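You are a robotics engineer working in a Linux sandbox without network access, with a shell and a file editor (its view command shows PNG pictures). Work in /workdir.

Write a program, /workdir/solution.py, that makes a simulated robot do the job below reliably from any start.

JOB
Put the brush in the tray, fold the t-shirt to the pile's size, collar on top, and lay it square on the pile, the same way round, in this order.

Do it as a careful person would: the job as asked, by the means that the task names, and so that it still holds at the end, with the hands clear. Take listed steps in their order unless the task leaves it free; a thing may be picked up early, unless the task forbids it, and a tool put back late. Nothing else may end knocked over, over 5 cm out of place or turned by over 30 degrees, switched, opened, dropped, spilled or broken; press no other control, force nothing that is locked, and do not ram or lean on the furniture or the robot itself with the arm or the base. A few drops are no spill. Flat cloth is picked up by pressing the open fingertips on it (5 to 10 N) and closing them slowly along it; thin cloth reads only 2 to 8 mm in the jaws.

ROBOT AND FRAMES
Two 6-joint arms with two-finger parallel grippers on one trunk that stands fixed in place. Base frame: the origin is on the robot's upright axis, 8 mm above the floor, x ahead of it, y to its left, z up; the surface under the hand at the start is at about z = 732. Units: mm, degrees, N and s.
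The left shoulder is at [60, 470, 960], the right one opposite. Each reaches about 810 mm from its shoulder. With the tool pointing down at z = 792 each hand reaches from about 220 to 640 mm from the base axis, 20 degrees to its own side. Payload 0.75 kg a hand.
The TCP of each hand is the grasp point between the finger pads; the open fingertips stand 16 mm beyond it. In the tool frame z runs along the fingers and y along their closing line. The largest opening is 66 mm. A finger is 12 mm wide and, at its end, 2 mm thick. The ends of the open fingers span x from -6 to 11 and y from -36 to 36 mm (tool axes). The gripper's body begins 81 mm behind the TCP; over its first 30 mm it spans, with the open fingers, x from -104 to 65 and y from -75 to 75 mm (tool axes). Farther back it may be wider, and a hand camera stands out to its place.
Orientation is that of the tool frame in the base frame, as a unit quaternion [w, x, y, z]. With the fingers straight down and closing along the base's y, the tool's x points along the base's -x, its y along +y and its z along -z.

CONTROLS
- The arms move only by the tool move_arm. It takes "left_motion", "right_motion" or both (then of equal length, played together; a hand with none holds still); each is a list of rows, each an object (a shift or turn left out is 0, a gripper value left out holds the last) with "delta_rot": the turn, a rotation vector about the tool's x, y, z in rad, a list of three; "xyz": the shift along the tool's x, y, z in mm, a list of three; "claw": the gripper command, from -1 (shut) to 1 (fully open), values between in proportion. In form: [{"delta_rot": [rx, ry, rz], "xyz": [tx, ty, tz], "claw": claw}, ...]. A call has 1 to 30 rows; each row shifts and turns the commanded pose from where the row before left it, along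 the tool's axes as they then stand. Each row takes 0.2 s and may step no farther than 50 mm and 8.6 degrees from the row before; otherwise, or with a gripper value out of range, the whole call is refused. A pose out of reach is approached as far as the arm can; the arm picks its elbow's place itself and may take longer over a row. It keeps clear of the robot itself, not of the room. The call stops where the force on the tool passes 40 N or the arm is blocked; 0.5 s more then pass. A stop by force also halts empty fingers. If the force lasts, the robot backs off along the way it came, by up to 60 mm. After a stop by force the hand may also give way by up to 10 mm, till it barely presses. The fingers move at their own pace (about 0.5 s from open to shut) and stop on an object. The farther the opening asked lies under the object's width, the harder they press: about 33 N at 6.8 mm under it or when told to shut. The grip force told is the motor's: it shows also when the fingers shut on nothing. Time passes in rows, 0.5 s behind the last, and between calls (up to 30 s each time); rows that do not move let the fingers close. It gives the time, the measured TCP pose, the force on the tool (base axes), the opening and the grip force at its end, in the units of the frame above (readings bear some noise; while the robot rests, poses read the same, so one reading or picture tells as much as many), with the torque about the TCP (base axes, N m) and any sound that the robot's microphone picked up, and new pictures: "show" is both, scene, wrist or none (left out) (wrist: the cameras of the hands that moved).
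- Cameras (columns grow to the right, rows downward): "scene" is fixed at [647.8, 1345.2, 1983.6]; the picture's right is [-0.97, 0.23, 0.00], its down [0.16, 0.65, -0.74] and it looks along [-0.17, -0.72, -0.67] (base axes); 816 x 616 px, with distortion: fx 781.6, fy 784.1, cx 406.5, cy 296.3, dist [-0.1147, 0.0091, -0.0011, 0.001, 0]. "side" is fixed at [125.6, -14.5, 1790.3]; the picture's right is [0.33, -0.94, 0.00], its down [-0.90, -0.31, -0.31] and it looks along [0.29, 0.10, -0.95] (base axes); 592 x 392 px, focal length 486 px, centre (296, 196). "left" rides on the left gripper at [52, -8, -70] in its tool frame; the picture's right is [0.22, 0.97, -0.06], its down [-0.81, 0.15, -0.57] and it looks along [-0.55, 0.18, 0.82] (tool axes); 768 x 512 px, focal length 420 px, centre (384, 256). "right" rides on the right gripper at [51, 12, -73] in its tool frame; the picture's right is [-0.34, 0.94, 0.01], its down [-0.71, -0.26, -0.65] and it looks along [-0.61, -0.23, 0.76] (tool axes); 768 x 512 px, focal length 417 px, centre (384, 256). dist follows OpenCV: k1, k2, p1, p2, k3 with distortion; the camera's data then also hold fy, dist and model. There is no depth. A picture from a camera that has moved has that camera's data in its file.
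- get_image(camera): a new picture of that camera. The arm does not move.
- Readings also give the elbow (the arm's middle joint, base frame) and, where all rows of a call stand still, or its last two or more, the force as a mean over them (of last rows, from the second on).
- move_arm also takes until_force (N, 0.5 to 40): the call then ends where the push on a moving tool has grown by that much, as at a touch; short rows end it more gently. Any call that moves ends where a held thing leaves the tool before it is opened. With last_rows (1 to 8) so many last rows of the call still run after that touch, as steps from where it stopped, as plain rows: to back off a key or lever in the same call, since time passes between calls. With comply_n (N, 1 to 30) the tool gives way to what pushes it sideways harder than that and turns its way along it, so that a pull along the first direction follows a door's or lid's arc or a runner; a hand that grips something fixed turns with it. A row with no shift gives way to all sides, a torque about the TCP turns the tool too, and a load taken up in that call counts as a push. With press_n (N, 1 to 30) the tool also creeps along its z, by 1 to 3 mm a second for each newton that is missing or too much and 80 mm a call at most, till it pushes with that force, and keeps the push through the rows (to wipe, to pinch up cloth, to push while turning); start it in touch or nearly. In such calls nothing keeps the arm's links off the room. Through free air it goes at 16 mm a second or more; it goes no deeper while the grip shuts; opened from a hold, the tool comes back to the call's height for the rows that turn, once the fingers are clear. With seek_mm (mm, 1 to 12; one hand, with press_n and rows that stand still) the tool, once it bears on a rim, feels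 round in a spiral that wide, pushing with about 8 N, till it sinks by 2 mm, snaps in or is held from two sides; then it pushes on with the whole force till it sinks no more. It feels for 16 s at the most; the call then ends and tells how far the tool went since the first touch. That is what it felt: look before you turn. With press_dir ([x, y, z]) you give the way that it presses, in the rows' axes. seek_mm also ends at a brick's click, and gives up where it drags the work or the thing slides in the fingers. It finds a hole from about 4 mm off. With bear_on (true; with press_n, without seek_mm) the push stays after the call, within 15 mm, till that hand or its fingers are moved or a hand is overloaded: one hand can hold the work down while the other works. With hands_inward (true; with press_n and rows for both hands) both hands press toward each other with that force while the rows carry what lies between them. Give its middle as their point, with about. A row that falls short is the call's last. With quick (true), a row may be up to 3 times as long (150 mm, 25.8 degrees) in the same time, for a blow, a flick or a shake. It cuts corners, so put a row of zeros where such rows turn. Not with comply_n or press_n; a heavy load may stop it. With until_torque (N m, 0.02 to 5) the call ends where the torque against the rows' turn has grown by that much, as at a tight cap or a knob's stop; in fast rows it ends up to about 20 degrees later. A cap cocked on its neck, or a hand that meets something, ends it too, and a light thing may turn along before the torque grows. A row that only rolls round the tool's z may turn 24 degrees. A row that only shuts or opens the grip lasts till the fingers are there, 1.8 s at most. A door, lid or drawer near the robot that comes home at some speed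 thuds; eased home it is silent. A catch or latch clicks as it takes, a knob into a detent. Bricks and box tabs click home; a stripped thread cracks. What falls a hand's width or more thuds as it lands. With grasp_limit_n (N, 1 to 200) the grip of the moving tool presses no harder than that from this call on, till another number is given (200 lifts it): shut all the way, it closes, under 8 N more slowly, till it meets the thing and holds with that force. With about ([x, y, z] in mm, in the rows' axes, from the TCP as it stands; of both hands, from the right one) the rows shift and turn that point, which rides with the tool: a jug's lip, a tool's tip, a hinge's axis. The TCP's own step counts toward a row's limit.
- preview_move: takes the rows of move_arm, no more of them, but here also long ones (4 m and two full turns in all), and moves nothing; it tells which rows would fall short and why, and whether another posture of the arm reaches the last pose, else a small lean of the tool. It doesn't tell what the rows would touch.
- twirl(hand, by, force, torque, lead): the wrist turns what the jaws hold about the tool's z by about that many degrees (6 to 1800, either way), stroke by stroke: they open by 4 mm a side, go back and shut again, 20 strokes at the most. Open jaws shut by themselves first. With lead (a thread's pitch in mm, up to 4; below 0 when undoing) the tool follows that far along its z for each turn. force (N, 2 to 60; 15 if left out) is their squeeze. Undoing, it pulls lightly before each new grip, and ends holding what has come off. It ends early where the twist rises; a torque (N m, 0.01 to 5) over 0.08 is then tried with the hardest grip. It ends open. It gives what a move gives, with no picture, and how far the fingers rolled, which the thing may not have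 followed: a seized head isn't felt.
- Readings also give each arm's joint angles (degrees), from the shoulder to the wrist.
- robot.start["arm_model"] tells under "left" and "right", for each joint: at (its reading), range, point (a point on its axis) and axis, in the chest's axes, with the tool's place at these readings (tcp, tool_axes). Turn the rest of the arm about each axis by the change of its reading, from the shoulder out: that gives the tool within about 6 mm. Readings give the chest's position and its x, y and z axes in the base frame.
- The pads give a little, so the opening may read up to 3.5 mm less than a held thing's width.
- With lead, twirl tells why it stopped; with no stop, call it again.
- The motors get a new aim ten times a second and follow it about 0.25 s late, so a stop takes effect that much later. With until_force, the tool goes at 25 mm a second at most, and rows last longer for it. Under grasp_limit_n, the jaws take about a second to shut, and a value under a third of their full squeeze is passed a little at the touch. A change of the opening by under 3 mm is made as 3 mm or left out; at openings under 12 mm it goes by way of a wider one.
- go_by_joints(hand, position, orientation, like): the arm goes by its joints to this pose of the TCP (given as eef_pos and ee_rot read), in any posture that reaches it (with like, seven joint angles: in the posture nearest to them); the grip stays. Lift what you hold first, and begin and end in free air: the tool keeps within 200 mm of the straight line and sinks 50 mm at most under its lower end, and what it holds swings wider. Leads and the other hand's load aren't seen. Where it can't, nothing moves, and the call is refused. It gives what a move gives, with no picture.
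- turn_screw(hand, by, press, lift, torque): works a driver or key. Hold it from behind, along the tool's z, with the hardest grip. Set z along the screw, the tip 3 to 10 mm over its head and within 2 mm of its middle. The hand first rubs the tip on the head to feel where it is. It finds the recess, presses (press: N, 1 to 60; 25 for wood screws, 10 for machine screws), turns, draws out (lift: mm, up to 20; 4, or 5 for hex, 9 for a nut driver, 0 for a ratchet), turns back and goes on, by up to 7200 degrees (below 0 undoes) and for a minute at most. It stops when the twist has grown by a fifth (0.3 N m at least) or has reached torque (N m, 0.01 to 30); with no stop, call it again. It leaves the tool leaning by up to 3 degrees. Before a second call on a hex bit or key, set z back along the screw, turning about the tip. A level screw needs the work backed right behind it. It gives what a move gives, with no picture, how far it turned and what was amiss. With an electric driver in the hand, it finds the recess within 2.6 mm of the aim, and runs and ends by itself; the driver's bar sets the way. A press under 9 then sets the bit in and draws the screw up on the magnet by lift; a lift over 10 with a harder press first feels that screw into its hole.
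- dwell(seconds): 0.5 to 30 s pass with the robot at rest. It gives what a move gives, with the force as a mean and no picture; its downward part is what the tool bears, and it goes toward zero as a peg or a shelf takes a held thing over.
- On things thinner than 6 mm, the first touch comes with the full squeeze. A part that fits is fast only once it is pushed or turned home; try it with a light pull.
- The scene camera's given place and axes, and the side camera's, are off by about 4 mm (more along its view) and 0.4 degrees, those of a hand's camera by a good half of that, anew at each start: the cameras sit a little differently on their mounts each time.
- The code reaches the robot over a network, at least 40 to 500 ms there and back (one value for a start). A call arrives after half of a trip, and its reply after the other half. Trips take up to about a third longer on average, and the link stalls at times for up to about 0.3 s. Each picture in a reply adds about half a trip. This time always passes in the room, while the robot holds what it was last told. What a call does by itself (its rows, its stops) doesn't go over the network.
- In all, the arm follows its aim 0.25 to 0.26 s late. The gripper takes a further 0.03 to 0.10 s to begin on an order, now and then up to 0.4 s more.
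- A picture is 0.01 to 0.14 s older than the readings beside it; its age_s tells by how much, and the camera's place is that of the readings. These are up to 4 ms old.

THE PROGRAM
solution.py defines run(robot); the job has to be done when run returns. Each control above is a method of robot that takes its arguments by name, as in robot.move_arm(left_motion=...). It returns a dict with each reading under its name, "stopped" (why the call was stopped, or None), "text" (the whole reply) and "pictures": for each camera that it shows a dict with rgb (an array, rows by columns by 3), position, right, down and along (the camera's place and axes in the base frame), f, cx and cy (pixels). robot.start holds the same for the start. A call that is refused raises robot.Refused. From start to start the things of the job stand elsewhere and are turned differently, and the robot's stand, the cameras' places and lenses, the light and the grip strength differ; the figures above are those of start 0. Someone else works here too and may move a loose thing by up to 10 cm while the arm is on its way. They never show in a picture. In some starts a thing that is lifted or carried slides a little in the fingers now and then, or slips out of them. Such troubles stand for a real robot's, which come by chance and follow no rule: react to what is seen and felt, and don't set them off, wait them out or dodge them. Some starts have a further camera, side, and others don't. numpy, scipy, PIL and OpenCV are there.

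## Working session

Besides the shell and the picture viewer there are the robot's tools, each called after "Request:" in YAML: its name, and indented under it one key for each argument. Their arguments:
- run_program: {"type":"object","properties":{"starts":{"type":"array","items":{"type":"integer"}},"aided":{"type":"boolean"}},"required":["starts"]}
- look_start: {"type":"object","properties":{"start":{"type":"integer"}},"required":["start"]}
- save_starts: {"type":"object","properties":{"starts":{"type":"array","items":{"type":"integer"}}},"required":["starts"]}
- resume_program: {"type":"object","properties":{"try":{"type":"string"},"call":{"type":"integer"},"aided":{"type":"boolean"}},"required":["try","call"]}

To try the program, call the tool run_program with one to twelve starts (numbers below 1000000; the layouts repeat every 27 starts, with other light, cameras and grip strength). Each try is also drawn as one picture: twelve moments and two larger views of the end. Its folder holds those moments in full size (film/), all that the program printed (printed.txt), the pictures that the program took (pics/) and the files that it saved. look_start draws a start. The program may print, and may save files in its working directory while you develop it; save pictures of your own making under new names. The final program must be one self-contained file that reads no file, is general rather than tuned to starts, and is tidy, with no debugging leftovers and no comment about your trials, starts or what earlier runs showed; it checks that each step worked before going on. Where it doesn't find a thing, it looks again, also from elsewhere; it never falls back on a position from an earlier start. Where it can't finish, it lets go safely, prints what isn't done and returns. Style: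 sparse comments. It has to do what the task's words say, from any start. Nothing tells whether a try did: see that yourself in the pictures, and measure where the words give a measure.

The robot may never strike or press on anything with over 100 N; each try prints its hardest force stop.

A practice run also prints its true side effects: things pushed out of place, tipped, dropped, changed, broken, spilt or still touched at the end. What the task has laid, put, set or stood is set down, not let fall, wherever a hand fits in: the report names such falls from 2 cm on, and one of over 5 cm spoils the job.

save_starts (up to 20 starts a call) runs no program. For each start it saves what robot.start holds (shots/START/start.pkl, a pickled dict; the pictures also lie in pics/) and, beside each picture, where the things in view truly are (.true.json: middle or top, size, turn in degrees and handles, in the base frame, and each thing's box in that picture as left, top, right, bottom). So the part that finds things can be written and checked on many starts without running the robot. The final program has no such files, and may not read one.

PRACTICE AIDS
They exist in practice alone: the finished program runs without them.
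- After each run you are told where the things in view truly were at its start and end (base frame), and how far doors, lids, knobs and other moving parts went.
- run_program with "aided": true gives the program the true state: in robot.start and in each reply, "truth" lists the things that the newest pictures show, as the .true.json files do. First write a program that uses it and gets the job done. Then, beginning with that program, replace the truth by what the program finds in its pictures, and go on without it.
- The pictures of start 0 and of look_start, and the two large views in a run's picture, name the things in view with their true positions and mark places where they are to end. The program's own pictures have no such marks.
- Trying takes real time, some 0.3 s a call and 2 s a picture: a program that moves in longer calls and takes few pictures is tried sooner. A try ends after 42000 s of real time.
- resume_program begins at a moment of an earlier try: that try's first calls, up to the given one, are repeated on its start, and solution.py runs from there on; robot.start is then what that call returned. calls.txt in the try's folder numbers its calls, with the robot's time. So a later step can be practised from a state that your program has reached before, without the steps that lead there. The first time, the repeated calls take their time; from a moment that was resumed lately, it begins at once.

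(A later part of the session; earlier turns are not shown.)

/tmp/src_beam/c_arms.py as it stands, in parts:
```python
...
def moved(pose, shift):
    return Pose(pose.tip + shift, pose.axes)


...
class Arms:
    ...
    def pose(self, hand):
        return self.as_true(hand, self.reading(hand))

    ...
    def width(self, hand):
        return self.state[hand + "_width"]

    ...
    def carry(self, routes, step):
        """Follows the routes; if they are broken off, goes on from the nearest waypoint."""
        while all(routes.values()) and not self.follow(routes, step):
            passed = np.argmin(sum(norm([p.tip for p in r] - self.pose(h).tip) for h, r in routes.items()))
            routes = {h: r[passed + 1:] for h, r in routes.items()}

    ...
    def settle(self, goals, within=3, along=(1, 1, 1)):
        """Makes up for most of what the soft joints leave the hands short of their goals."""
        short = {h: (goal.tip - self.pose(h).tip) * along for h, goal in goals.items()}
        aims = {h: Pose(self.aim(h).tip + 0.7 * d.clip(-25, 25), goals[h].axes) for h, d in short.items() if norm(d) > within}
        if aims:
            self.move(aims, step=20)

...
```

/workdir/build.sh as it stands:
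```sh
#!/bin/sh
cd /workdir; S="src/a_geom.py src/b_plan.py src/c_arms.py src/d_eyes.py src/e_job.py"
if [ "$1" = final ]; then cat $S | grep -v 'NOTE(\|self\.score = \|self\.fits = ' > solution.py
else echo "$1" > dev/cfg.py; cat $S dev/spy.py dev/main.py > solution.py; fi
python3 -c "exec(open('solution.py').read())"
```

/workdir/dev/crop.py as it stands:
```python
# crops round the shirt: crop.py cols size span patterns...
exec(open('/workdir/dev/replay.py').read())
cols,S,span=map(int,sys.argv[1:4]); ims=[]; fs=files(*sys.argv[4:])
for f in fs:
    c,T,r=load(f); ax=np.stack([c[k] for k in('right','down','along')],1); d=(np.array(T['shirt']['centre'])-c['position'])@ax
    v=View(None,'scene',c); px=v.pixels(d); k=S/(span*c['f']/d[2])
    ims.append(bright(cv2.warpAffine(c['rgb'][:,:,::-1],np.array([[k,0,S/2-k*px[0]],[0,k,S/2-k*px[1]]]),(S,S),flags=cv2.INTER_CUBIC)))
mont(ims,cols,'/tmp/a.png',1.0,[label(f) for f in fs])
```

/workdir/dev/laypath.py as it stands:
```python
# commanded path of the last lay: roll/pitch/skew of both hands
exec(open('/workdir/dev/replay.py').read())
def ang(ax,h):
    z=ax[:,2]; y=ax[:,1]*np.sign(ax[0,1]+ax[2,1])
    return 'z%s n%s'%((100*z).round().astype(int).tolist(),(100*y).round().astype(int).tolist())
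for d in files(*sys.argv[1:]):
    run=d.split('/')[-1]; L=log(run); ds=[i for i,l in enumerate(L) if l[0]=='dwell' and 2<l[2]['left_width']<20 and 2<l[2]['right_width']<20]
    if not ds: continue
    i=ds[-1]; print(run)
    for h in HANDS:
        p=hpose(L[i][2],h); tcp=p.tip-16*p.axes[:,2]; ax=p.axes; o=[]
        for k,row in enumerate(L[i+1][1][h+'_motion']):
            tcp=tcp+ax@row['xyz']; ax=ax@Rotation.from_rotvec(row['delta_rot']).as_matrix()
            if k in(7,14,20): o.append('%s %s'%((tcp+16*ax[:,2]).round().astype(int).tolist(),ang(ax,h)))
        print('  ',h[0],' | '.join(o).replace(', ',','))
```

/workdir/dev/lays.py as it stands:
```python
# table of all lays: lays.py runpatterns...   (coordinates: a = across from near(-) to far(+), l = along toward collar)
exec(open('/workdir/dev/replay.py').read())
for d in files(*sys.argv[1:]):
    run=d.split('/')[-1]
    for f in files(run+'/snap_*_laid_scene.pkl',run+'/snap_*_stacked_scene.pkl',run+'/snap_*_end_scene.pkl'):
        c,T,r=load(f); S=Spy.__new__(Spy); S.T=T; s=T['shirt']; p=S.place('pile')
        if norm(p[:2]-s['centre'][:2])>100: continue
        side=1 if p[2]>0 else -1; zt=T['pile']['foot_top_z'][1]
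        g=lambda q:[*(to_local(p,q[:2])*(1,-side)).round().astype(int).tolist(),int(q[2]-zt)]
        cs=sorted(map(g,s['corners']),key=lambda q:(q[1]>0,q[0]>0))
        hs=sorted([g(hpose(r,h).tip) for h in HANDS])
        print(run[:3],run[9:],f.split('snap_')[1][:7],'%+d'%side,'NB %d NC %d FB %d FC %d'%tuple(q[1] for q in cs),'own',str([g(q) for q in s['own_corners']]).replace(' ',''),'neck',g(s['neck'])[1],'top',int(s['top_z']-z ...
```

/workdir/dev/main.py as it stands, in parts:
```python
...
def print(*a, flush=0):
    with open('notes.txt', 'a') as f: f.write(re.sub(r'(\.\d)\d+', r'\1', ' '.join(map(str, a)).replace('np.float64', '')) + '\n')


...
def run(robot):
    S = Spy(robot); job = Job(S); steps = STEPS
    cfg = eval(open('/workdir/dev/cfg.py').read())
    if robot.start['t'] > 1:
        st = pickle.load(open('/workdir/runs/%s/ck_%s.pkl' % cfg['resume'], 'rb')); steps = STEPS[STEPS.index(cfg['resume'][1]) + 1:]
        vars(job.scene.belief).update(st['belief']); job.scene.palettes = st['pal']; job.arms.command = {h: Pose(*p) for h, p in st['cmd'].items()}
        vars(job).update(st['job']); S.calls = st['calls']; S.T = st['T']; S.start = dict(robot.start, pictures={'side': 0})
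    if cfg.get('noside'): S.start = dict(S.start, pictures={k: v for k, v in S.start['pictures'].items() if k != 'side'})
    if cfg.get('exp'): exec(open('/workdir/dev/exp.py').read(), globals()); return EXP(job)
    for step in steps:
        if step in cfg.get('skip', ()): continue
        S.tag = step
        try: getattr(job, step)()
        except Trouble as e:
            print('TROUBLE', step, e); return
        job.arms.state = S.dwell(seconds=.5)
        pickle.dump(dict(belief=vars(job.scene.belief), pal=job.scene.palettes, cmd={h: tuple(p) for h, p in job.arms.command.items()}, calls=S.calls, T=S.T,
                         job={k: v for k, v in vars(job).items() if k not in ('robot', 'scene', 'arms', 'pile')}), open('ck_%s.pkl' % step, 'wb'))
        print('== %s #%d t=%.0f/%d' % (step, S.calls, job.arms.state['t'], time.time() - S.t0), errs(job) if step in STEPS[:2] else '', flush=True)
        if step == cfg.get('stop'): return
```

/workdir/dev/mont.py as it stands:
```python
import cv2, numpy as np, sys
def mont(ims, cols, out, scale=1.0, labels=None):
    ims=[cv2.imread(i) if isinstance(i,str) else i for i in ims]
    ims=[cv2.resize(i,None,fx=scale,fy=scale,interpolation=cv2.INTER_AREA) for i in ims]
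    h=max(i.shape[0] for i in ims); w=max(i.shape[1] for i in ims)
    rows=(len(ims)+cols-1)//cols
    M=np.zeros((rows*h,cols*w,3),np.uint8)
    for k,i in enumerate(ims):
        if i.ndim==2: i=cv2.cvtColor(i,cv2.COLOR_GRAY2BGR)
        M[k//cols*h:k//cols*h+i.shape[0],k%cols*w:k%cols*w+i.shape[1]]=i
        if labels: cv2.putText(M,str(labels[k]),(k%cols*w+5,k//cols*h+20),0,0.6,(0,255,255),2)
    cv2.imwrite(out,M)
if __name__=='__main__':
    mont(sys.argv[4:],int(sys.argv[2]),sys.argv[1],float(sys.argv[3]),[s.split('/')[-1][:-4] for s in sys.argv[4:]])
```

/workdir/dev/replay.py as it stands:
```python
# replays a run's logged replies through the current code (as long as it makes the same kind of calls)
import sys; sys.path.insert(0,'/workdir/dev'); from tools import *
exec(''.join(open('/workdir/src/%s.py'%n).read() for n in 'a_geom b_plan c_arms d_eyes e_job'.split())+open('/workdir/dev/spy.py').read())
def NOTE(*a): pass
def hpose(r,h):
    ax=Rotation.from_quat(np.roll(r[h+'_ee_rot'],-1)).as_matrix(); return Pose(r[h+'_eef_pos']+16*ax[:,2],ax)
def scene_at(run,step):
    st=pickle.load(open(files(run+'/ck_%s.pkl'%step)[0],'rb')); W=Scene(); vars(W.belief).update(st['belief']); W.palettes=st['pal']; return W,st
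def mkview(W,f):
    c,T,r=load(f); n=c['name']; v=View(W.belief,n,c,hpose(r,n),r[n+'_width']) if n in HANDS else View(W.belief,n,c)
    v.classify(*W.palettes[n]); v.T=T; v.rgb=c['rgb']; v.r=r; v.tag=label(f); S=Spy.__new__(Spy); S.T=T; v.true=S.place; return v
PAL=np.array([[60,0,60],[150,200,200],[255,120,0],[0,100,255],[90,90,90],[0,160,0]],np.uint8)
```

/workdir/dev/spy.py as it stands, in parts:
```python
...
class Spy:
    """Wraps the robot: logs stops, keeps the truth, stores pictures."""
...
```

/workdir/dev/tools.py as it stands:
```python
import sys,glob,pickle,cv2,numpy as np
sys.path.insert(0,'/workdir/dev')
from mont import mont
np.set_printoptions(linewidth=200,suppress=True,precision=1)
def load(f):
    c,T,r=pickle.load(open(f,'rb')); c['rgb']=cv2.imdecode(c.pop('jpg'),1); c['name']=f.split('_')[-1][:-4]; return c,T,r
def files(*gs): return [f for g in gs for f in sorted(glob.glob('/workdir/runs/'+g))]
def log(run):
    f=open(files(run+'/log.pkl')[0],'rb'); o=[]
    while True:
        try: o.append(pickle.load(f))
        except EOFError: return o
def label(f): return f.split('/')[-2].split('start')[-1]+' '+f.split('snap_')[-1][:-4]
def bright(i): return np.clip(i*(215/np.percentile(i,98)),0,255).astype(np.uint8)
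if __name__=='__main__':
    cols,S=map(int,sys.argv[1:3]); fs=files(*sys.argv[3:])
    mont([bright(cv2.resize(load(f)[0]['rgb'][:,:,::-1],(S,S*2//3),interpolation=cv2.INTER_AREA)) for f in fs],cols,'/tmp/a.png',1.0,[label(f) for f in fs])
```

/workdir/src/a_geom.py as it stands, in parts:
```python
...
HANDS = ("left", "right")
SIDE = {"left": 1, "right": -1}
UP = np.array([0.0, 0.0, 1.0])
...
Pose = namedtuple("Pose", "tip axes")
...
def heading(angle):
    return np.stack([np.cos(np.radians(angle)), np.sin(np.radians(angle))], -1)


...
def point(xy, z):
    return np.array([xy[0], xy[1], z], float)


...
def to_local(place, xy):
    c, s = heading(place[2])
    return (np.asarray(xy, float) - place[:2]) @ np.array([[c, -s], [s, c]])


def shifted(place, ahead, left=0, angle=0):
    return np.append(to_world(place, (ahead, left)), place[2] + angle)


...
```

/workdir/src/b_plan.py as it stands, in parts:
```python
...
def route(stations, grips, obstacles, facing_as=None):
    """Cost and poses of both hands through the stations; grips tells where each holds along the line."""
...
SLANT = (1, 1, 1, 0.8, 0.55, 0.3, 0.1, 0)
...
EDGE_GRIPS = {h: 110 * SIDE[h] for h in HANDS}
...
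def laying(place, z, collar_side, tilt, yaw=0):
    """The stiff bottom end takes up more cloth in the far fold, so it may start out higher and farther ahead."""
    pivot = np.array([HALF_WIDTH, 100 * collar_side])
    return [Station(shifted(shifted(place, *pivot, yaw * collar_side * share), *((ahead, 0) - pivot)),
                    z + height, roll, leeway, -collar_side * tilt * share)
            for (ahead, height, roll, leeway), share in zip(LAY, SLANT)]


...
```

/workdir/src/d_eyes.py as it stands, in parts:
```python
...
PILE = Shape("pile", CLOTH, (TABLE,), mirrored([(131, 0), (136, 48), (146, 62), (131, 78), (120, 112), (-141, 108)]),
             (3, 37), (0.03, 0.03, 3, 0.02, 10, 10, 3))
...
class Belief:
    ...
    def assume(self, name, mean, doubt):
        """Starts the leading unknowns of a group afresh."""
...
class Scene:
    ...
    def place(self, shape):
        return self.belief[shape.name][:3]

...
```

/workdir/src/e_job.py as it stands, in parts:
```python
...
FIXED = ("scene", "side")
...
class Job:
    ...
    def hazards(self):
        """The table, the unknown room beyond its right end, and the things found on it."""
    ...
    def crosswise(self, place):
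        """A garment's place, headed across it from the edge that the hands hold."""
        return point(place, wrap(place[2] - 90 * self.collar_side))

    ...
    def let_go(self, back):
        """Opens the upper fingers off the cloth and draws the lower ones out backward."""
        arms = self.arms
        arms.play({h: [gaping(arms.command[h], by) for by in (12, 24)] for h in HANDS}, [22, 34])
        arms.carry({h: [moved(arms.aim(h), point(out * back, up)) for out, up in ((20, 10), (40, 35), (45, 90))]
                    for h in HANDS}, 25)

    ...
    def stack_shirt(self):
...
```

View /tmp/a.png

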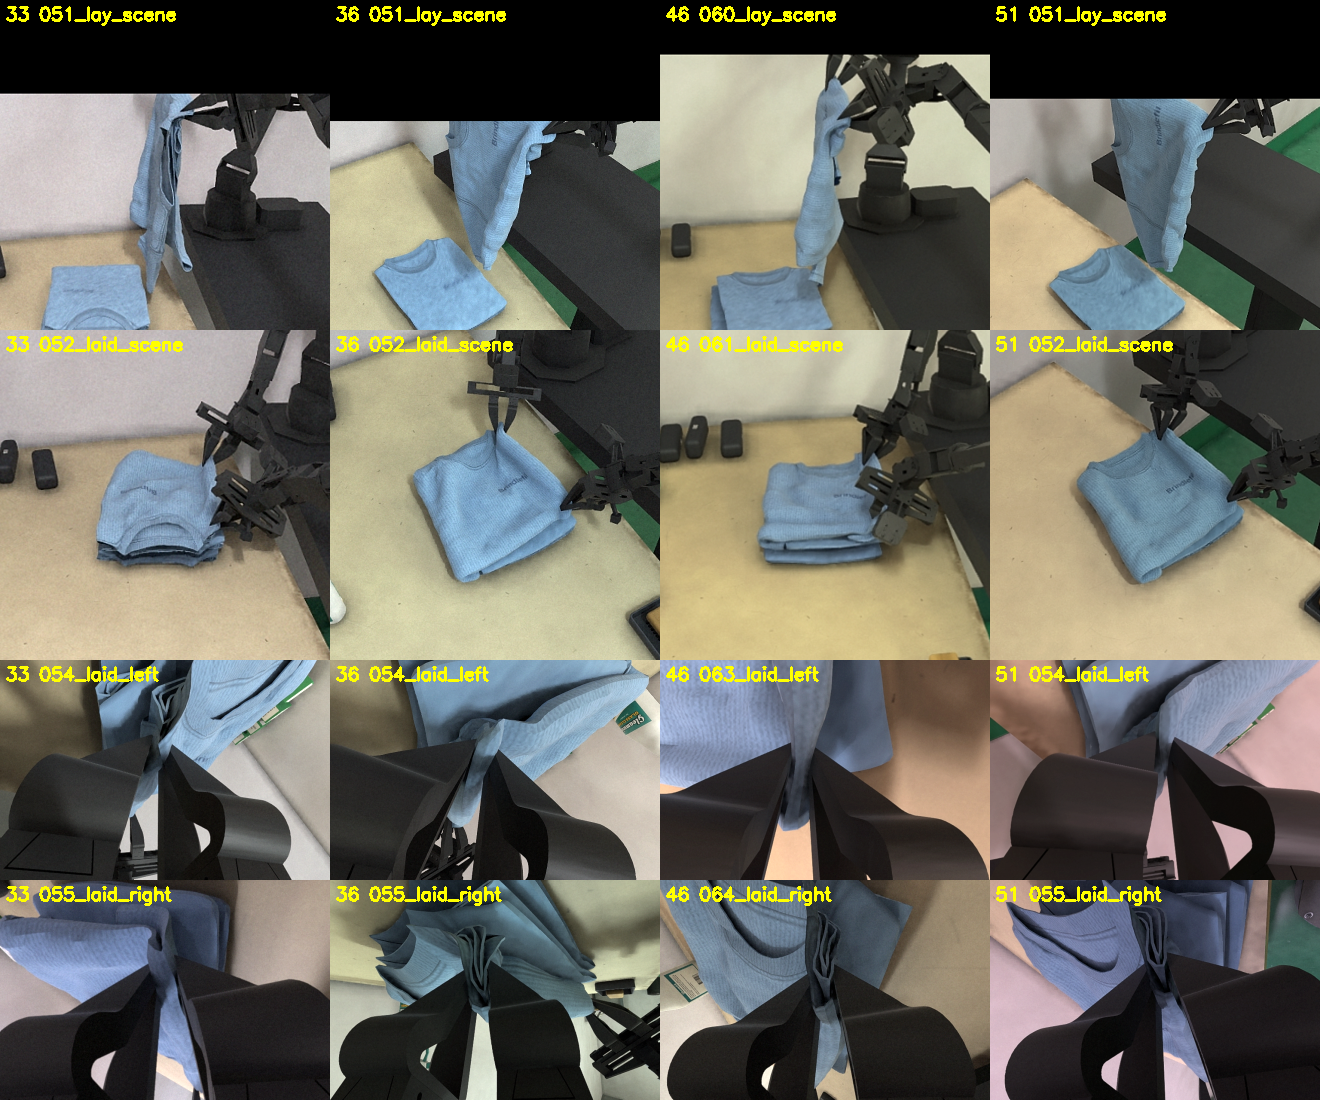

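```bash
cd /workdir/dev; ls ../runs/039_start46 | grep snap | sed 's/snap_//; s/.pkl//' | tail -42 | tr '\n' ' '; python3 tools.py 3 430 '039_start46/snap_04[013]_*' '039_start46/snap_04[5-9]_*right*' '039_start46/snap_05[0-7]_drawn_right*' '039_start46/snap_075*'; grep -h -o 'low \[[^]]*\] -*[0-9]*' ../runs/02[1-3]*/notes.txt ../runs/037*/notes.txt | uniq | tr '\n' ' ' | sed 's/low//g; s/  */ /g'
```

```text
035_laid_scene 036_laid_side 037_laid_left 038_laid_right 039_measure_folded_left 040_measure_folded_right 041_measure_folded_scene 042_lean_right 043_lean_scene 044_drawn_right 045_drawn_scene 046_lean_right 047_lean_scene 048_drawn_right 049_drawn_scene 050_lean_right 051_lean_scene 052_drawn_right 053_drawn_scene 054_lean_right 055_lean_scene 056_drawn_right 057_drawn_scene 058_plan2_left 059_plan2_right 060_lay_scene 061_laid_scene 062_laid_side 063_laid_left 064_laid_right 065_stacked_scene 066_stacked_side 067_check_stack_right 068_check_stack_scene 069_pushed_right 070_pushed_scene 071_pushed_right 072_pushed_scene 073_pushed_right 074_pushed_scene 075_pushed_right 076_pushed_scene  [12 -13] -2 [9 -6] -3 [10 -8] -2 [13 -12] -2 [5 -6] -3 [9 -10] -3 [8 -5] -4 [12 -11] -3 [10 -9] -3 [12 -12] -2 [9 -11] -3 [5 -8] -3 [8 -15] -3 [15 -7] -3 [-3 -8] -6 [-2 -7] -5 [2 -16] -6 [-2 -5] -5 [3 -11] -3 [3 1] -6 [1 -3] -6 [1 -2] -5 [4 -3] -6 [16 -4] -2 [13 -12] -3 [8 -4] -3 [11 -13] -3 [7 -7] -3 [4 14] 4 [2 12] 5 [8 14] 6 [8 13] 6 [8 11] 6 [11 7] 5 [13 10] 5 [13 -11] -2 [9 -8] -2 [8 -7] -3 [13 -15] -2 [8 -6] -3 [8 -2] 0 [10 -0] 2 [13 -12] -3 [12 -12] -3 [12 -13] -2 [16 -4] -2 [16 -5] -2 [12 -14] -2 [12 -14] -3 [13 -15] -2 [11 -18] 0 [14 -20] 0 [18 -12] 0 [-7 -18] -5 [-3 -7] -8 [2 -7] -9 [1 -1] -4 [1 -1] -5 [12 -11] -3 [8 -9] -3 [12 -12] -3 [12 -11] -3 [7 -5] -2 [12 -6] 1 [8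 6] 1 [12 2] 1 
```

View /tmp/a.png

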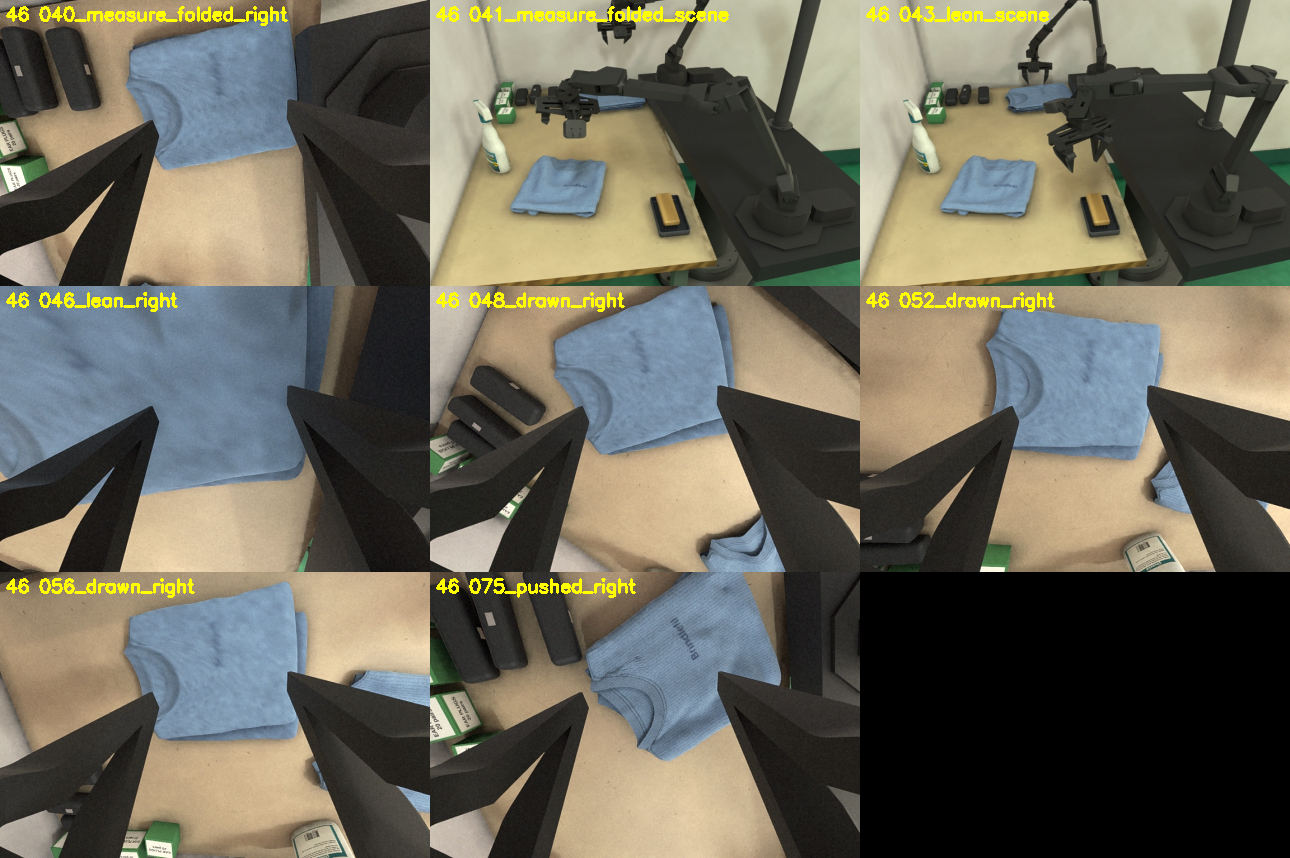

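```bash
cd /workdir
cat > dev/exp.py <<'EOF'
# repeated second lays, resumed after fetch_pile
def rel(job):
    s=SPY.T['shirt']; p=SPY.place('pile'); k=-job.collar_side; zt=SPY.T['pile']['foot_top_z'][1]
    f=lambda ps:[[*(to_local(p,q[:2])*(1,k)).round().astype(int).tolist(),int(q[2]-zt)] for q in ps]
    c=sorted(f(s['corners']),key=lambda q:(q[1]>0,q[0]>0))
    return (' NB %d NC %d FB %d FC %d'%tuple(q[1] for q in c)+' along %s own %s neck %s top %d'%([q[0] for q in c],[q[:2] for q in f(s['own_corners'])],f([s['neck']])[0][1],s['top_z']-zt)).replace(', ',',')
def EXP(job):
    A=job.arms; W=job.scene; V=eval(open('/workdir/dev/queue.txt').read())[job.collar_side]
    W.belief.assume('pile',SPY.place('pile'),[1,1,1]); collar,bottom=HANDS[::job.collar_side]
    def lay(poses,place):
        global LAY
        top=-len(LAY); A.carry({h:p[:top+1] for h,p in poses.items()},35); base=LAY
        sag={h:np.clip(p[top].tip[2]-A.pose(h).tip[2]-6,-10,20) for h,p in poses.items()}
        for i,v in enumerate(V):
            k=v.get('first',1) if i else 0
            if i: A.carry({h:p[-2:k:-1] for h,p in P.items()},45)
            LAY=v.get('rows',base)
            if 'roll' in v: LAY=[(a,z,v['roll'],12) for a,z,_,_ in LAY[:5]]+LAY[5:]
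            goal=job.crosswise(shifted(W.place(PILE),-4)); st=laying(goal,W.top(PILE),job.collar_side,3); f=heading(goal[2])
            P=route(st,EDGE_GRIPS,job.hazards(),A.command)[1]
            P={h:[moved(p,point(f*s*v.get('b' if h==bottom else 'c',0),sag[h]*np.clip((row[1]-60)/200,0,1))) for p,s,row in zip(P[h],v.get('slant',SLANT),LAY)] for h in HANDS}
            A.carry({h:p[k:k+1] for h,p in P.items()},45); SPY.dwell(seconds=.5); SPY.tag='v%d'%i; SPY.get_image(camera='scene')
            e=[(A.pose(h).tip-P[h][k].tip).round().astype(int).tolist() for h in (bottom,collar)]
            for a,b in ((k+1,3),(3,4),(4,6),(6,9)) if v.get('film') else ((k+1,9),):
                A.carry({h:p[a:b] for h,p in P.items()},v.get('step',21))
                if b<9: SPY.get_image(camera='scene')
            A.settle({h:p[-1] for h,p in P.items()},4); SPY.tag='laid'; [SPY.get_image(camera=c) for c in FIXED]
            print('>>',v,e,'roll',[round(np.degrees(np.arcsin(abs(P[h][2].axes[2,1])))) for h in (bottom,collar)],rel(job),round(time.time()-SPY.t0))
        job.let_go(-heading(place[2])); SPY.tag='end'; SPY.get_image(camera='scene'); print('>> end',rel(job))
    job.lay=lay; job.stack_shirt()
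EOF
echo "{-1:[dict(film=1),dict(b=-25,film=1),dict(b=-55,film=1),dict(b=-25),dict(b=-40)],1:[dict(roll=70),dict(),dict(b=20),dict(b=40),dict(roll=70,b=15)]}" > dev/queue.txt
sed -i "s|st = pickle.load(open('/workdir/runs/%s/ck_%s.pkl' % cfg\['resume'\], 'rb'))|st = pickle.load(open('/workdir/runs/%s_start%s/ck_%s.pkl' % (cfg['resume'][0], re.search(r'start(\\\\d+)', os.getcwd())[1], cfg['resume'][1]), 'rb'))|" dev/main.py; grep -n 'st = pickle' dev/main.py | cut -c1-200
./build.sh "dict(resume=('039','fetch_pile'),exp=1)"; grep -h '== fetch' runs/039_start{33,46}/notes.txt
```

```text
41:        st = pickle.load(open('/workdir/runs/%s_start%s/ck_%s.pkl' % (cfg['resume'][0], re.search(r'start(\d+)', os.getcwd())[1], cfg['resume'][1]), 'rb')); steps = STEPS[STEPS.index(cfg['resume'][
== fetch_pile #127 t=156/644 
== fetch_pile #148 t=223/746 
```

Request:
resume_program:
  try: "039_start46"
  call: 148
  aided: true

```text
start 46: the program ran to its end; ended at 331 s after 74 calls; force stops 0; side effects: tee pile was pushed out of place; picture: runs/040_start46/film.png
truly, at the start (base frame, mm): brush middle [651.0, -328.0, 751.0], turned 153.0 degrees; tray top [293.0, 303.0, 736.0], turned -95.0 degrees; blue work t-shirt middle [398.0, -38.0, 736.0], its own corners (two of the hem, then the upper outer ends) [[237.0, -239.0, 733.0], [273.0, 188.0, 734.0], [391.0, 283.0, 735.0], [336.0, -353.0, 735.0]], the middle of its top edge [250.0, -25.0, 740.0], 59% lying open; folded blue work t-shirt middle [325.0, -529.0, 764.0], turned -89.0 degrees; glasses case middle [568.0, -626.0, 751.0], turned -93.0 degrees; folded blue work t-shirt middle [341.0, -533.0, 742.0], turned -91.0 degrees; glasses case middle [648.0, -641.0, 757.0], turned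 -98.0 degrees; ear plug carton middle [767.0, -442.0, 758.0], turned -101.0 degrees; glasses case middle [711.0, -637.0, 751.0], turned -93.0 degrees; ear plug carton middle [787.0, -528.0, 761.0], turned -92.0 degrees; ear plug carton middle [784.0, -613.0, 758.0], turned -95.0 degrees; tray middle [293.0, 303.0, 743.0], turned -95.0 degrees; ear plug carton middle [771.0, -697.0, 766.0], turned 170.0 degrees
truly, at the end (base frame, mm): brush middle [296.0, 293.0, 755.0], turned 175.0 degrees; tray top [293.0, 303.0, 736.0], turned -95.0 degrees; blue work t-shirt middle [380.0, -239.0, 784.0], its own corners (two of the hem, then the upper outer ends) [[378.0, -352.0, 776.0], [332.0, -384.0, 776.0], [438.0, -291.0, 784.0], [327.0, -256.0, 775.0]], the middle of its top edge [374.0, -388.0, 781.0], 28% lying open; folded blue work t-shirt middle [385.0, -254.0, 764.0], turned 179.0 degrees; tray middle [293.0, 303.0, 743.0], turned -95.0 degrees; folded blue work t-shirt middle [406.0, -244.0, 742.0], turned 173.0 degrees; glasses case middle [568.0, -626.0, 751.0], turned -93.0 degrees
```

```bash
cd /workdir; grep '>>\|!\|TROUBLE' runs/040*/notes.txt; ls runs | tail -2
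```

```text
>> {'film': 1} [[-2, -6, -15], [-5, 3, 0]] roll [68, 40]  NB -96 NC -80 FB 126 FC 115 along [-145,155,-142,119] own [[104,0],[129,-63],[38,48],[3,-51]] neck -18 top 60 551
>> {'b': -25, 'film': 1} [[1, -5, -25], [-2, 4, -8]] roll [68, 40]  NB -96 NC -77 FB 117 FC 115 along [-145,154,-150,122] own [[106,9],[131,-54],[39,52],[5,-52]] neck -14 top 60 782
>> {'b': -55, 'film': 1} [[0, -6, -23], [-5, 6, -7]] roll [68, 40]  NB -96 NC -78 FB 109 FC 114 along [-144,153,-149,121] own [[102,-14],[131,-52],[37,53],[5,-56]] neck -14 top 60 1035
>> {'b': -25} [[0, -4, -23], [-4, 2, -8]] roll [68, 40]  NB -95 NC -78 FB 114 FC 114 along [-144,153,-150,120] own [[101,-2],[132,-52],[39,53],[6,-56]] neck -14 top 60 1254
>> {'b': -40} [[-1, -7, -21], [-5, 3, -8]] roll [68, 40]  NB -96 NC -77 FB 111 FC 114 along [-144,153,-155,117] own [[98,-6],[131,-52],[36,53],[3,-58]] neck -13 top 59 1440
>> end  NB -115 NC -126 FB 113 FC 117 along [-147,124,-156,116] own [[98,-5],[131,-51],[36,54],[3,-58]] neck -9 top 36
039_start51
040_start46
```

```bash
cd /workdir/dev; sed "s/T\['shirt'\]\['centre'\])/T['pile']['centre'])+[0,0,float(os.environ.get('Z',0))]/" crop.py > cropp.py; Z=130 python3 cropp.py 5 250 480 '040*/snap_00[2-6]*scene*' '040*/snap_00[89]*scene*' '040*/snap_01[0-8]*scene*'
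```

```text
(no output)
```

View /tmp/a.png

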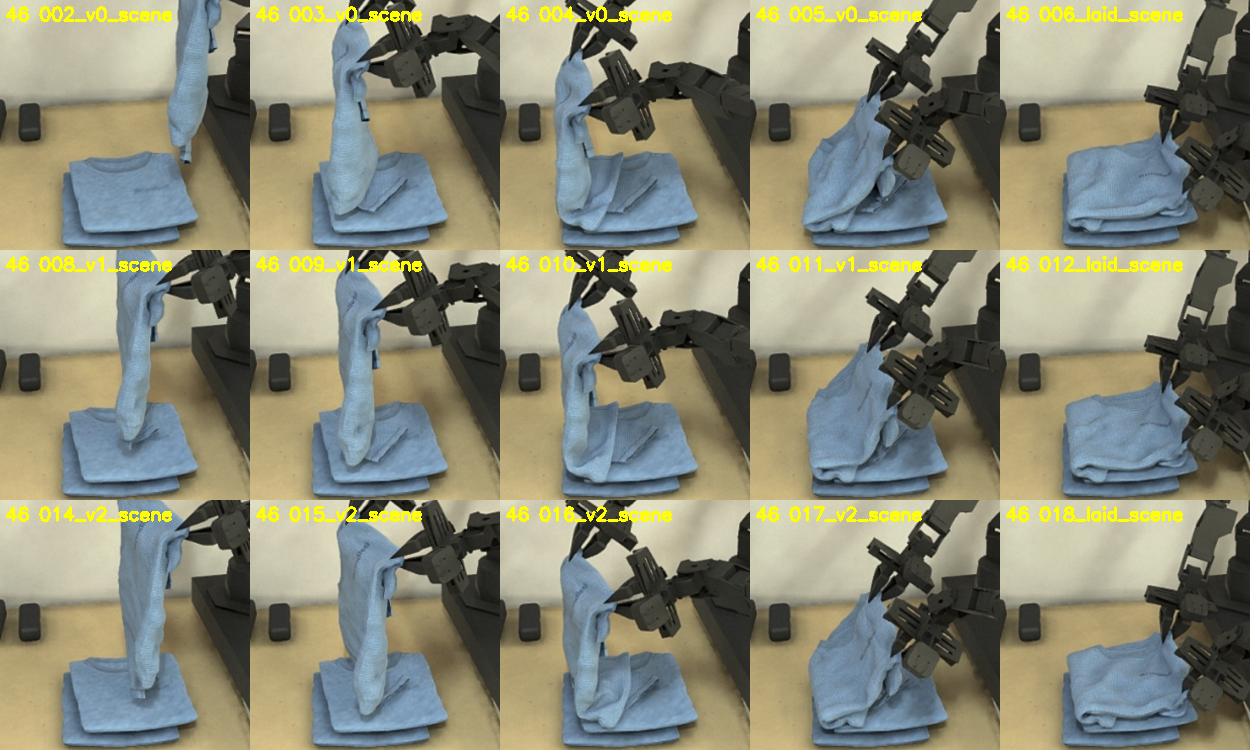

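Request:
resume_program:
  try: "039_start33"
  call: 127
  aided: true

```text
start 33: the program ran to its end; ended at 244 s after 57 calls; force stops 0; side effects: tee pile was pushed out of place; picture: runs/041_start33/film.png
truly, at the start (base frame, mm): brush middle [674.0, -221.0, 759.0], turned -179.0 degrees; tray top [250.0, 367.0, 744.0], turned -85.0 degrees; blue work t-shirt middle [412.0, 50.0, 744.0], its own corners (two of the hem, then the upper outer ends) [[287.0, -176.0, 741.0], [251.0, 251.0, 742.0], [350.0, 365.0, 742.0], [405.0, -271.0, 742.0]], the middle of its top edge [264.0, 37.0, 748.0], 59% lying open; tray middle [250.0, 367.0, 752.0], turned -85.0 degrees; folded blue work t-shirt middle [441.0, -424.0, 771.0], turned -93.0 degrees; folded blue work t-shirt middle [453.0, -438.0, 750.0], turned -96.0 degrees
truly, at the end (base frame, mm): brush middle [253.0, 364.0, 763.0], turned 5.0 degrees; tray top [250.0, 367.0, 744.0], turned -85.0 degrees; blue work t-shirt middle [419.0, -245.0, 796.0], its own corners (two of the hem, then the upper outer ends) [[400.0, -113.0, 783.0], [410.0, -141.0, 783.0], [371.0, -210.0, 783.0], [480.0, -233.0, 808.0]], the middle of its top edge [437.0, -103.0, 783.0], 25% lying open; folded blue work t-shirt middle [420.0, -241.0, 771.0], turned -4.0 degrees; tray middle [250.0, 367.0, 752.0], turned -85.0 degrees; folded blue work t-shirt middle [433.0, -231.0, 750.0], turned -7.0 degrees; glasses case middle [674.0, -466.0, 758.0], turned -80.0 degrees
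```

```bash
cd /workdir; grep '>>\|!\|TROUBLE' runs/041*/notes.txt
```

```text
>> {'roll': 70} [[-1, -3, 1], [-5, -8, -15]] roll [59, 70]  NB -107 NC -101 FB 108 FC 122 along [-134,132,-79,124] own [[128,-33],[100,-8],[18,-64],[12,58]] neck 6 top 73 303
>> {} [[-3, -2, -4], [1, -4, -25]] roll [40, 59]  NB -102 NC -105 FB 98 FC 120 along [-133,131,-111,134] own [[131,-30],[100,-7],[23,-62],[23,68]] neck 5 top 57 491
>> {'b': 20} [[2, -3, -10], [-1, -6, -25]] roll [40, 59]  NB -102 NC -104 FB 81 FC 121 along [-134,130,-142,139] own [[130,-30],[98,-9],[24,-56],[23,67]] neck 4 top 50 665
>> {'b': 40} [[0, -2, -10], [-1, -6, -25]] roll [40, 59]  NB -102 NC -104 FB 83 FC 124 along [-134,131,-142,137] own [[130,-30],[92,-9],[21,-51],[21,65]] neck 4 top 50 817
>> {'roll': 70, 'b': 15} [[0, -1, -1], [-2, -6, -18]] roll [59, 70]  NB -106 NC -101 FB 88 FC 127 along [-134,132,-122,124] own [[126,-30],[99,-17],[28,-51],[12,58]] neck 6 top 57 1012
>> end  NB -119 NC -108 FB 92 FC 127 along [-129,132,-121,123] own [[126,-29],[99,-17],[28,-51],[12,59]] neck 7 top 57
```

```bash
cd /workdir/dev; python3 cropp.py 5 260 430 '041*/snap*laid_side*' '041*/snap*laid_scene*'; cp /tmp/a.png /tmp/b.png; Z=200 python3 cropp.py 5 260 480 '041*/snap*v?_scene*'; cp /tmp/a.png /tmp/c.png; python3 tools.py 5 260 '041*/snap_00[01]*' '039_start33/snap*measure_folded_left*' '039_start33/snap*check_stack_right*' '037_start49/snap*check_stack_right*'; python3 -c "
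import cv2,numpy as np
cv2.imwrite('/tmp/a.png',np.vstack([cv2.imread('/tmp/%s.png'%k) for k in 'bca']))"
```

```text
(no output)
```

View /tmp/a.png

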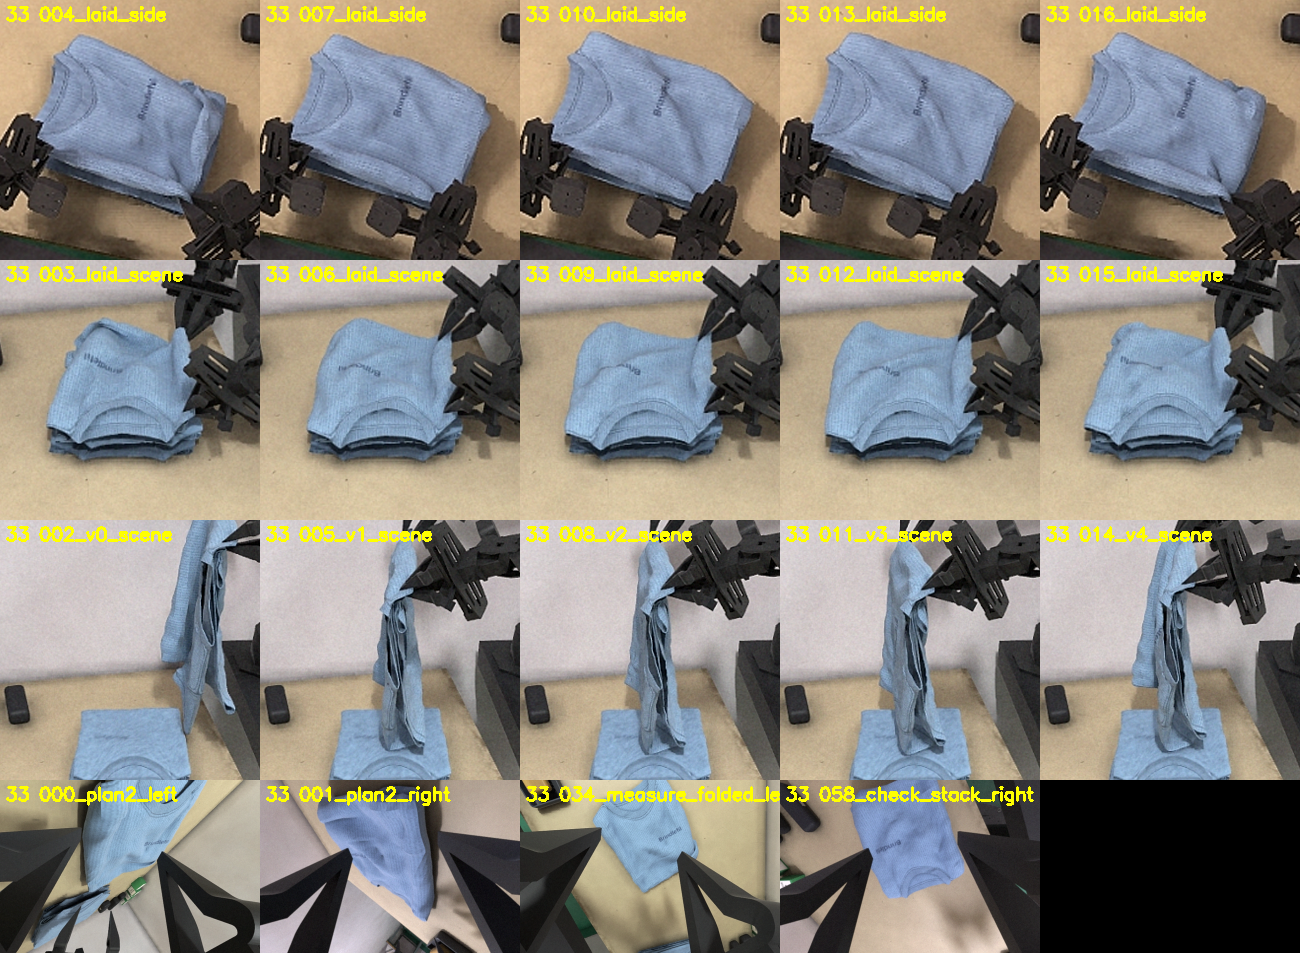

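```bash
cd /workdir && cat > dev/lays1.py <<'EOF'
exec(open('/workdir/dev/replay.py').read())
for d in files(*sys.argv[1:]):
    run=d.split('/')[-1]; fs=files(run+'/snap_*_measure_folded_scene.pkl')
    if not fs: continue
    c,T,r=load(fs[0]); S=Spy.__new__(Spy); S.T=T; s=T['shirt']; p=S.place('shirt'); side=1 if p[2]>0 else -1; zt=T['tray']['foot_top_z'][0]
    g=lambda q:[*(to_local(p,q[:2])*(1,-side)).round().astype(int).tolist(),int(q[2]-zt)]
    cs=sorted(map(g,s['corners']),key=lambda q:(q[1]>0,q[0]>0))
    print(run[:3],run[9:],'%+d'%side,'NB NC FB FC',str(cs).replace(' ',''),'own',str([g(q) for q in s['own_corners']]).replace(' ',''),'top',int(s['top_z']-zt))
EOF
python3 dev/lays1.py '01[5-9]*' '02*' '03*'; cd dev; python3 crop.py 6 220 420 '02[23]*/snap*measure_folded_side*' '037*/snap*measure_folded_side*' '039*/snap_03[16]*laid_side*'
```

```text
017 0 +1 NB NC FB FC [[-139,-89,15],[132,-109,9],[-123,89,21],[129,109,8]] own [[137,-25,2],[130,18,2],[27,-75,1],[33,71,9]] top 55
022 24 -1 NB NC FB FC [[-133,-96,6],[129,-111,36],[-123,96,19],[128,111,13]] own [[131,-2,1],[130,-45,1],[10,35,9],[31,-64,1]] top 49
022 5 -1 NB NC FB FC [[-143,-105,18],[131,-113,17],[-115,105,30],[128,113,9]] own [[131,8,2],[125,-39,2],[32,69,16],[10,-38,1]] top 43
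023 1 +1 NB NC FB FC [[-148,-88,25],[126,-118,9],[-115,88,1],[138,118,11]] own [[136,-46,2],[129,3,1],[19,-65,1],[44,56,14]] top 58
023 16 +1 NB NC FB FC [[-146,-93,28],[126,-116,9],[-121,93,30],[141,116,6]] own [[135,-44,1],[130,-4,1],[26,-69,1],[37,55,18]] top 52
023 2 +1 NB NC FB FC [[-146,-89,28],[118,-112,16],[-107,89,26],[135,112,9]] own [[130,-58,1],[133,-2,1],[23,-86,1],[32,48,15]] top 55
023 9 -1 NB NC FB FC [[-139,-83,25],[128,-110,29],[-135,83,34],[145,110,11]] own [[142,-11,2],[135,-39,2],[41,55,17],[28,-79,2]] top 50
037 34 -1 NB NC FB FC [[-141,-108,24],[129,-123,2],[-128,108,25],[140,123,9]] own [[119,-9,1],[138,-61,1],[31,36,9],[39,-48,1]] top 47
037 49 +1 NB NC FB FC [[-127,-110,36],[131,-111,18],[-132,110,39],[128,111,9]] own [[136,-21,2],[90,-18,2],[4,-71,1],[23,58,10]] top 58
039 33 +1 NB NC FB FC [[-140,-100,28],[123,-108,27],[-121,100,30],[137,108,8]] own [[133,-39,2],[95,-10,2],[-4,-59,1],[32,58,10]] top 52
039 36 -1 NB NC FB FC [[-130,-113,15],[138,-112,12],[-142,113,34],[134,112,14]] own [[114,4,2],[134,-38,2],[21,39,10],[1,-69,2]] top 46
039 46 -1 NB NC FB FC [[-139,-119,29],[137,-115,14],[-136,119,21],[137,115,15]] own [[128,0,1],[134,-39,1],[33,50,9],[31,-60,1]] top 37
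039 51 -1 NB NC FB FC [[-130,-109,9],[135,-106,25],[-135,109,14],[131,106,15]] own [[121,-5,1],[131,-46,1],[18,20,9],[11,-83,1]] top 43
```

View /tmp/a.png

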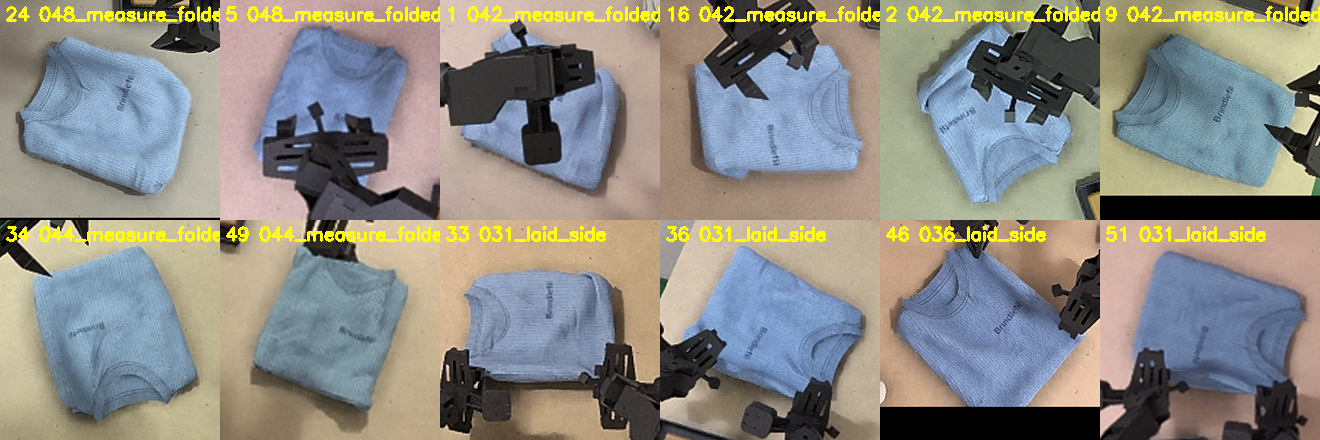

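```bash
cd /workdir
python3 - <<'EOF'
s=open('dev/exp.py').read()
s=s.replace("    def lay(poses,place):\n","    EDGE_GRIPS[bottom]=SIDE[bottom]*V[0].get('grip',110)\n    def lay(poses,place):\n")
s=s.replace("            A.carry({h:p[k:k+1]","""            out=point(heading(goal[2]+90)*SIDE[bottom],0); ramp=v.get('ramp',(1,1,1,1,1,.6,.3,0))
            def tw(p,s):
                n=p.axes[:,1]*np.sign(p.axes[2,1]+p.axes[0,1]); R=Rotation.from_rotvec(s*SIDE[bottom]*(v.get('pitch',0)*n+v.get('skew',0)*UP),degrees=True).as_matrix()
                return Pose(p.tip+s*(v.get('wide',0)*out+v.get('up',0)*UP),R@p.axes)
            P[bottom]=[tw(p,s) for p,s in zip(P[bottom],ramp)]
            P={h:[moved(p,s*out) for p,s in zip(P[h],v.get('lat',[0]*8))] for h in HANDS}
            A.carry({h:p[k:k+1]""")
s=s.replace("            for a,b in ((k+1,3)","            if v.get('hang'): print('>> hang',v,e,[A.width(h) for h in (bottom,collar)]); P={h:p[:k+2] for h,p in P.items()}; continue\n            for a,b in ((k+1,3)")
s=s.replace("k=v.get('first',1) if i else 0","k=v.get('first',1 if i else 0)")
open('dev/exp.py','w').write(s)
EOF
echo "{1:[dict(grip=128,hang=1),dict(hang=1),dict(hang=1,wide=8),dict(hang=1,skew=25),dict(hang=1,skew=-25),dict(hang=1,pitch=25),dict(hang=1,pitch=-25),dict(hang=1,up=30),dict(hang=1,up=-30),dict(hang=1,roll=15),dict(),dict(b=15)]}" > dev/queue.txt
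```

```text
(no output)
```

Request:
resume_program:
  try: "039_start33"
  call: 127
  aided: true

```text
start 33: the program ran to its end; ended at 230 s after 62 calls; force stops 0; side effects: tee pile was pushed out of place; picture: runs/042_start33/film.png
truly, at the start (base frame, mm): brush middle [674.0, -221.0, 759.0], turned -179.0 degrees; tray top [250.0, 367.0, 744.0], turned -85.0 degrees; blue work t-shirt middle [412.0, 50.0, 744.0], its own corners (two of the hem, then the upper outer ends) [[287.0, -176.0, 741.0], [251.0, 251.0, 742.0], [350.0, 365.0, 742.0], [405.0, -271.0, 742.0]], the middle of its top edge [264.0, 37.0, 748.0], 59% lying open; tray middle [250.0, 367.0, 752.0], turned -85.0 degrees; folded blue work t-shirt middle [441.0, -424.0, 771.0], turned -93.0 degrees; folded blue work t-shirt middle [453.0, -438.0, 750.0], turned -96.0 degrees
truly, at the end (base frame, mm): brush middle [253.0, 364.0, 763.0], turned 5.0 degrees; tray top [250.0, 367.0, 744.0], turned -85.0 degrees; blue work t-shirt middle [423.0, -243.0, 795.0], its own corners (two of the hem, then the upper outer ends) [[400.0, -105.0, 782.0], [424.0, -139.0, 783.0], [411.0, -215.0, 783.0], [491.0, -218.0, 795.0]], the middle of its top edge [436.0, -93.0, 781.0], 26% lying open; folded blue work t-shirt middle [420.0, -241.0, 771.0], turned -4.0 degrees; tray middle [250.0, 367.0, 752.0], turned -85.0 degrees; folded blue work t-shirt middle [433.0, -231.0, 750.0], turned -7.0 degrees; glasses case middle [674.0, -466.0, 758.0], turned -80.0 degrees
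```

```bash
cd /workdir; grep '>>\|!\|TROUBLE\|shut2' runs/042*/notes.txt; cd dev; Z=200 python3 cropp.py 7 200 440 '042*/snap*_v*_scene*'; cp /tmp/a.png /tmp/b.png; python3 cropp.py 7 200 430 '042*/snap*laid_s*'; python3 -c "
import cv2,numpy as np
cv2.imwrite('/tmp/a.png',np.vstack([cv2.imread('/tmp/%s.png'%k) for k in 'ba']))"
```

```text
shut2   #136 t=170/33 l e[5 -2 7] F[1 1 5] w6.8 g19 r e[6 0 5] F[2 4 1] w7.2 g15
>> hang {'grip': 128, 'hang': 1} [[-2, -2, -1], [-4, 1, -5]] [6.8, 6.5]
>> hang {'hang': 1} [[-2, 0, 2], [-3, 2, -5]] [6.8, 6.5]
>> hang {'hang': 1, 'wide': 8} [[1, 3, -2], [-4, 0, -5]] [6.8, 6.5]
>> hang {'hang': 1, 'skew': 25} [[-2, -2, -4], [-5, 0, -5]] [6.8, 6.5]
>> hang {'hang': 1, 'skew': -25} [[1, 0, -1], [-5, 0, -5]] [6.5, 6.5]
>> hang {'hang': 1, 'pitch': 25} [[-2, -1, -3], [-5, 0, -5]] [6.5, 6.5]
>> hang {'hang': 1, 'pitch': -25} [[1, -1, -1], [-5, 0, -5]] [6.5, 6.5]
>> hang {'hang': 1, 'up': 30} [[-2, -2, -4], [-5, 0, -5]] [6.5, 6.5]
>> hang {'hang': 1, 'up': -30} [[1, 1, -1], [-5, 0, -5]] [6.5, 6.5]
>> hang {'hang': 1, 'roll': 15} [[-2, 0, -3], [-5, -2, -6]] [6.5, 6.5]
>> {} [[1, 0, -1], [-2, 1, 3]] roll [40, 59]  NB -102 NC -104 FB 77 FC 108 along [-130,132,-143,145] own [[135,-33],[103,-12],[42,-17],[25,70]] neck 4 top 43 483
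>> {'b': 15} [[0, -3, -8], [0, -4, -24]] roll [40, 59]  NB -103 NC -103 FB 93 FC 109 along [-132,132,-140,149] own [[134,-31],[102,-4],[25,-11],[27,69]] neck 4 top 42 596
>> end  NB -107 NC -108 FB 97 FC 111 along [-132,132,-140,149] own [[134,-29],[102,-3],[25,-11],[28,69]] neck 6 top 38
```

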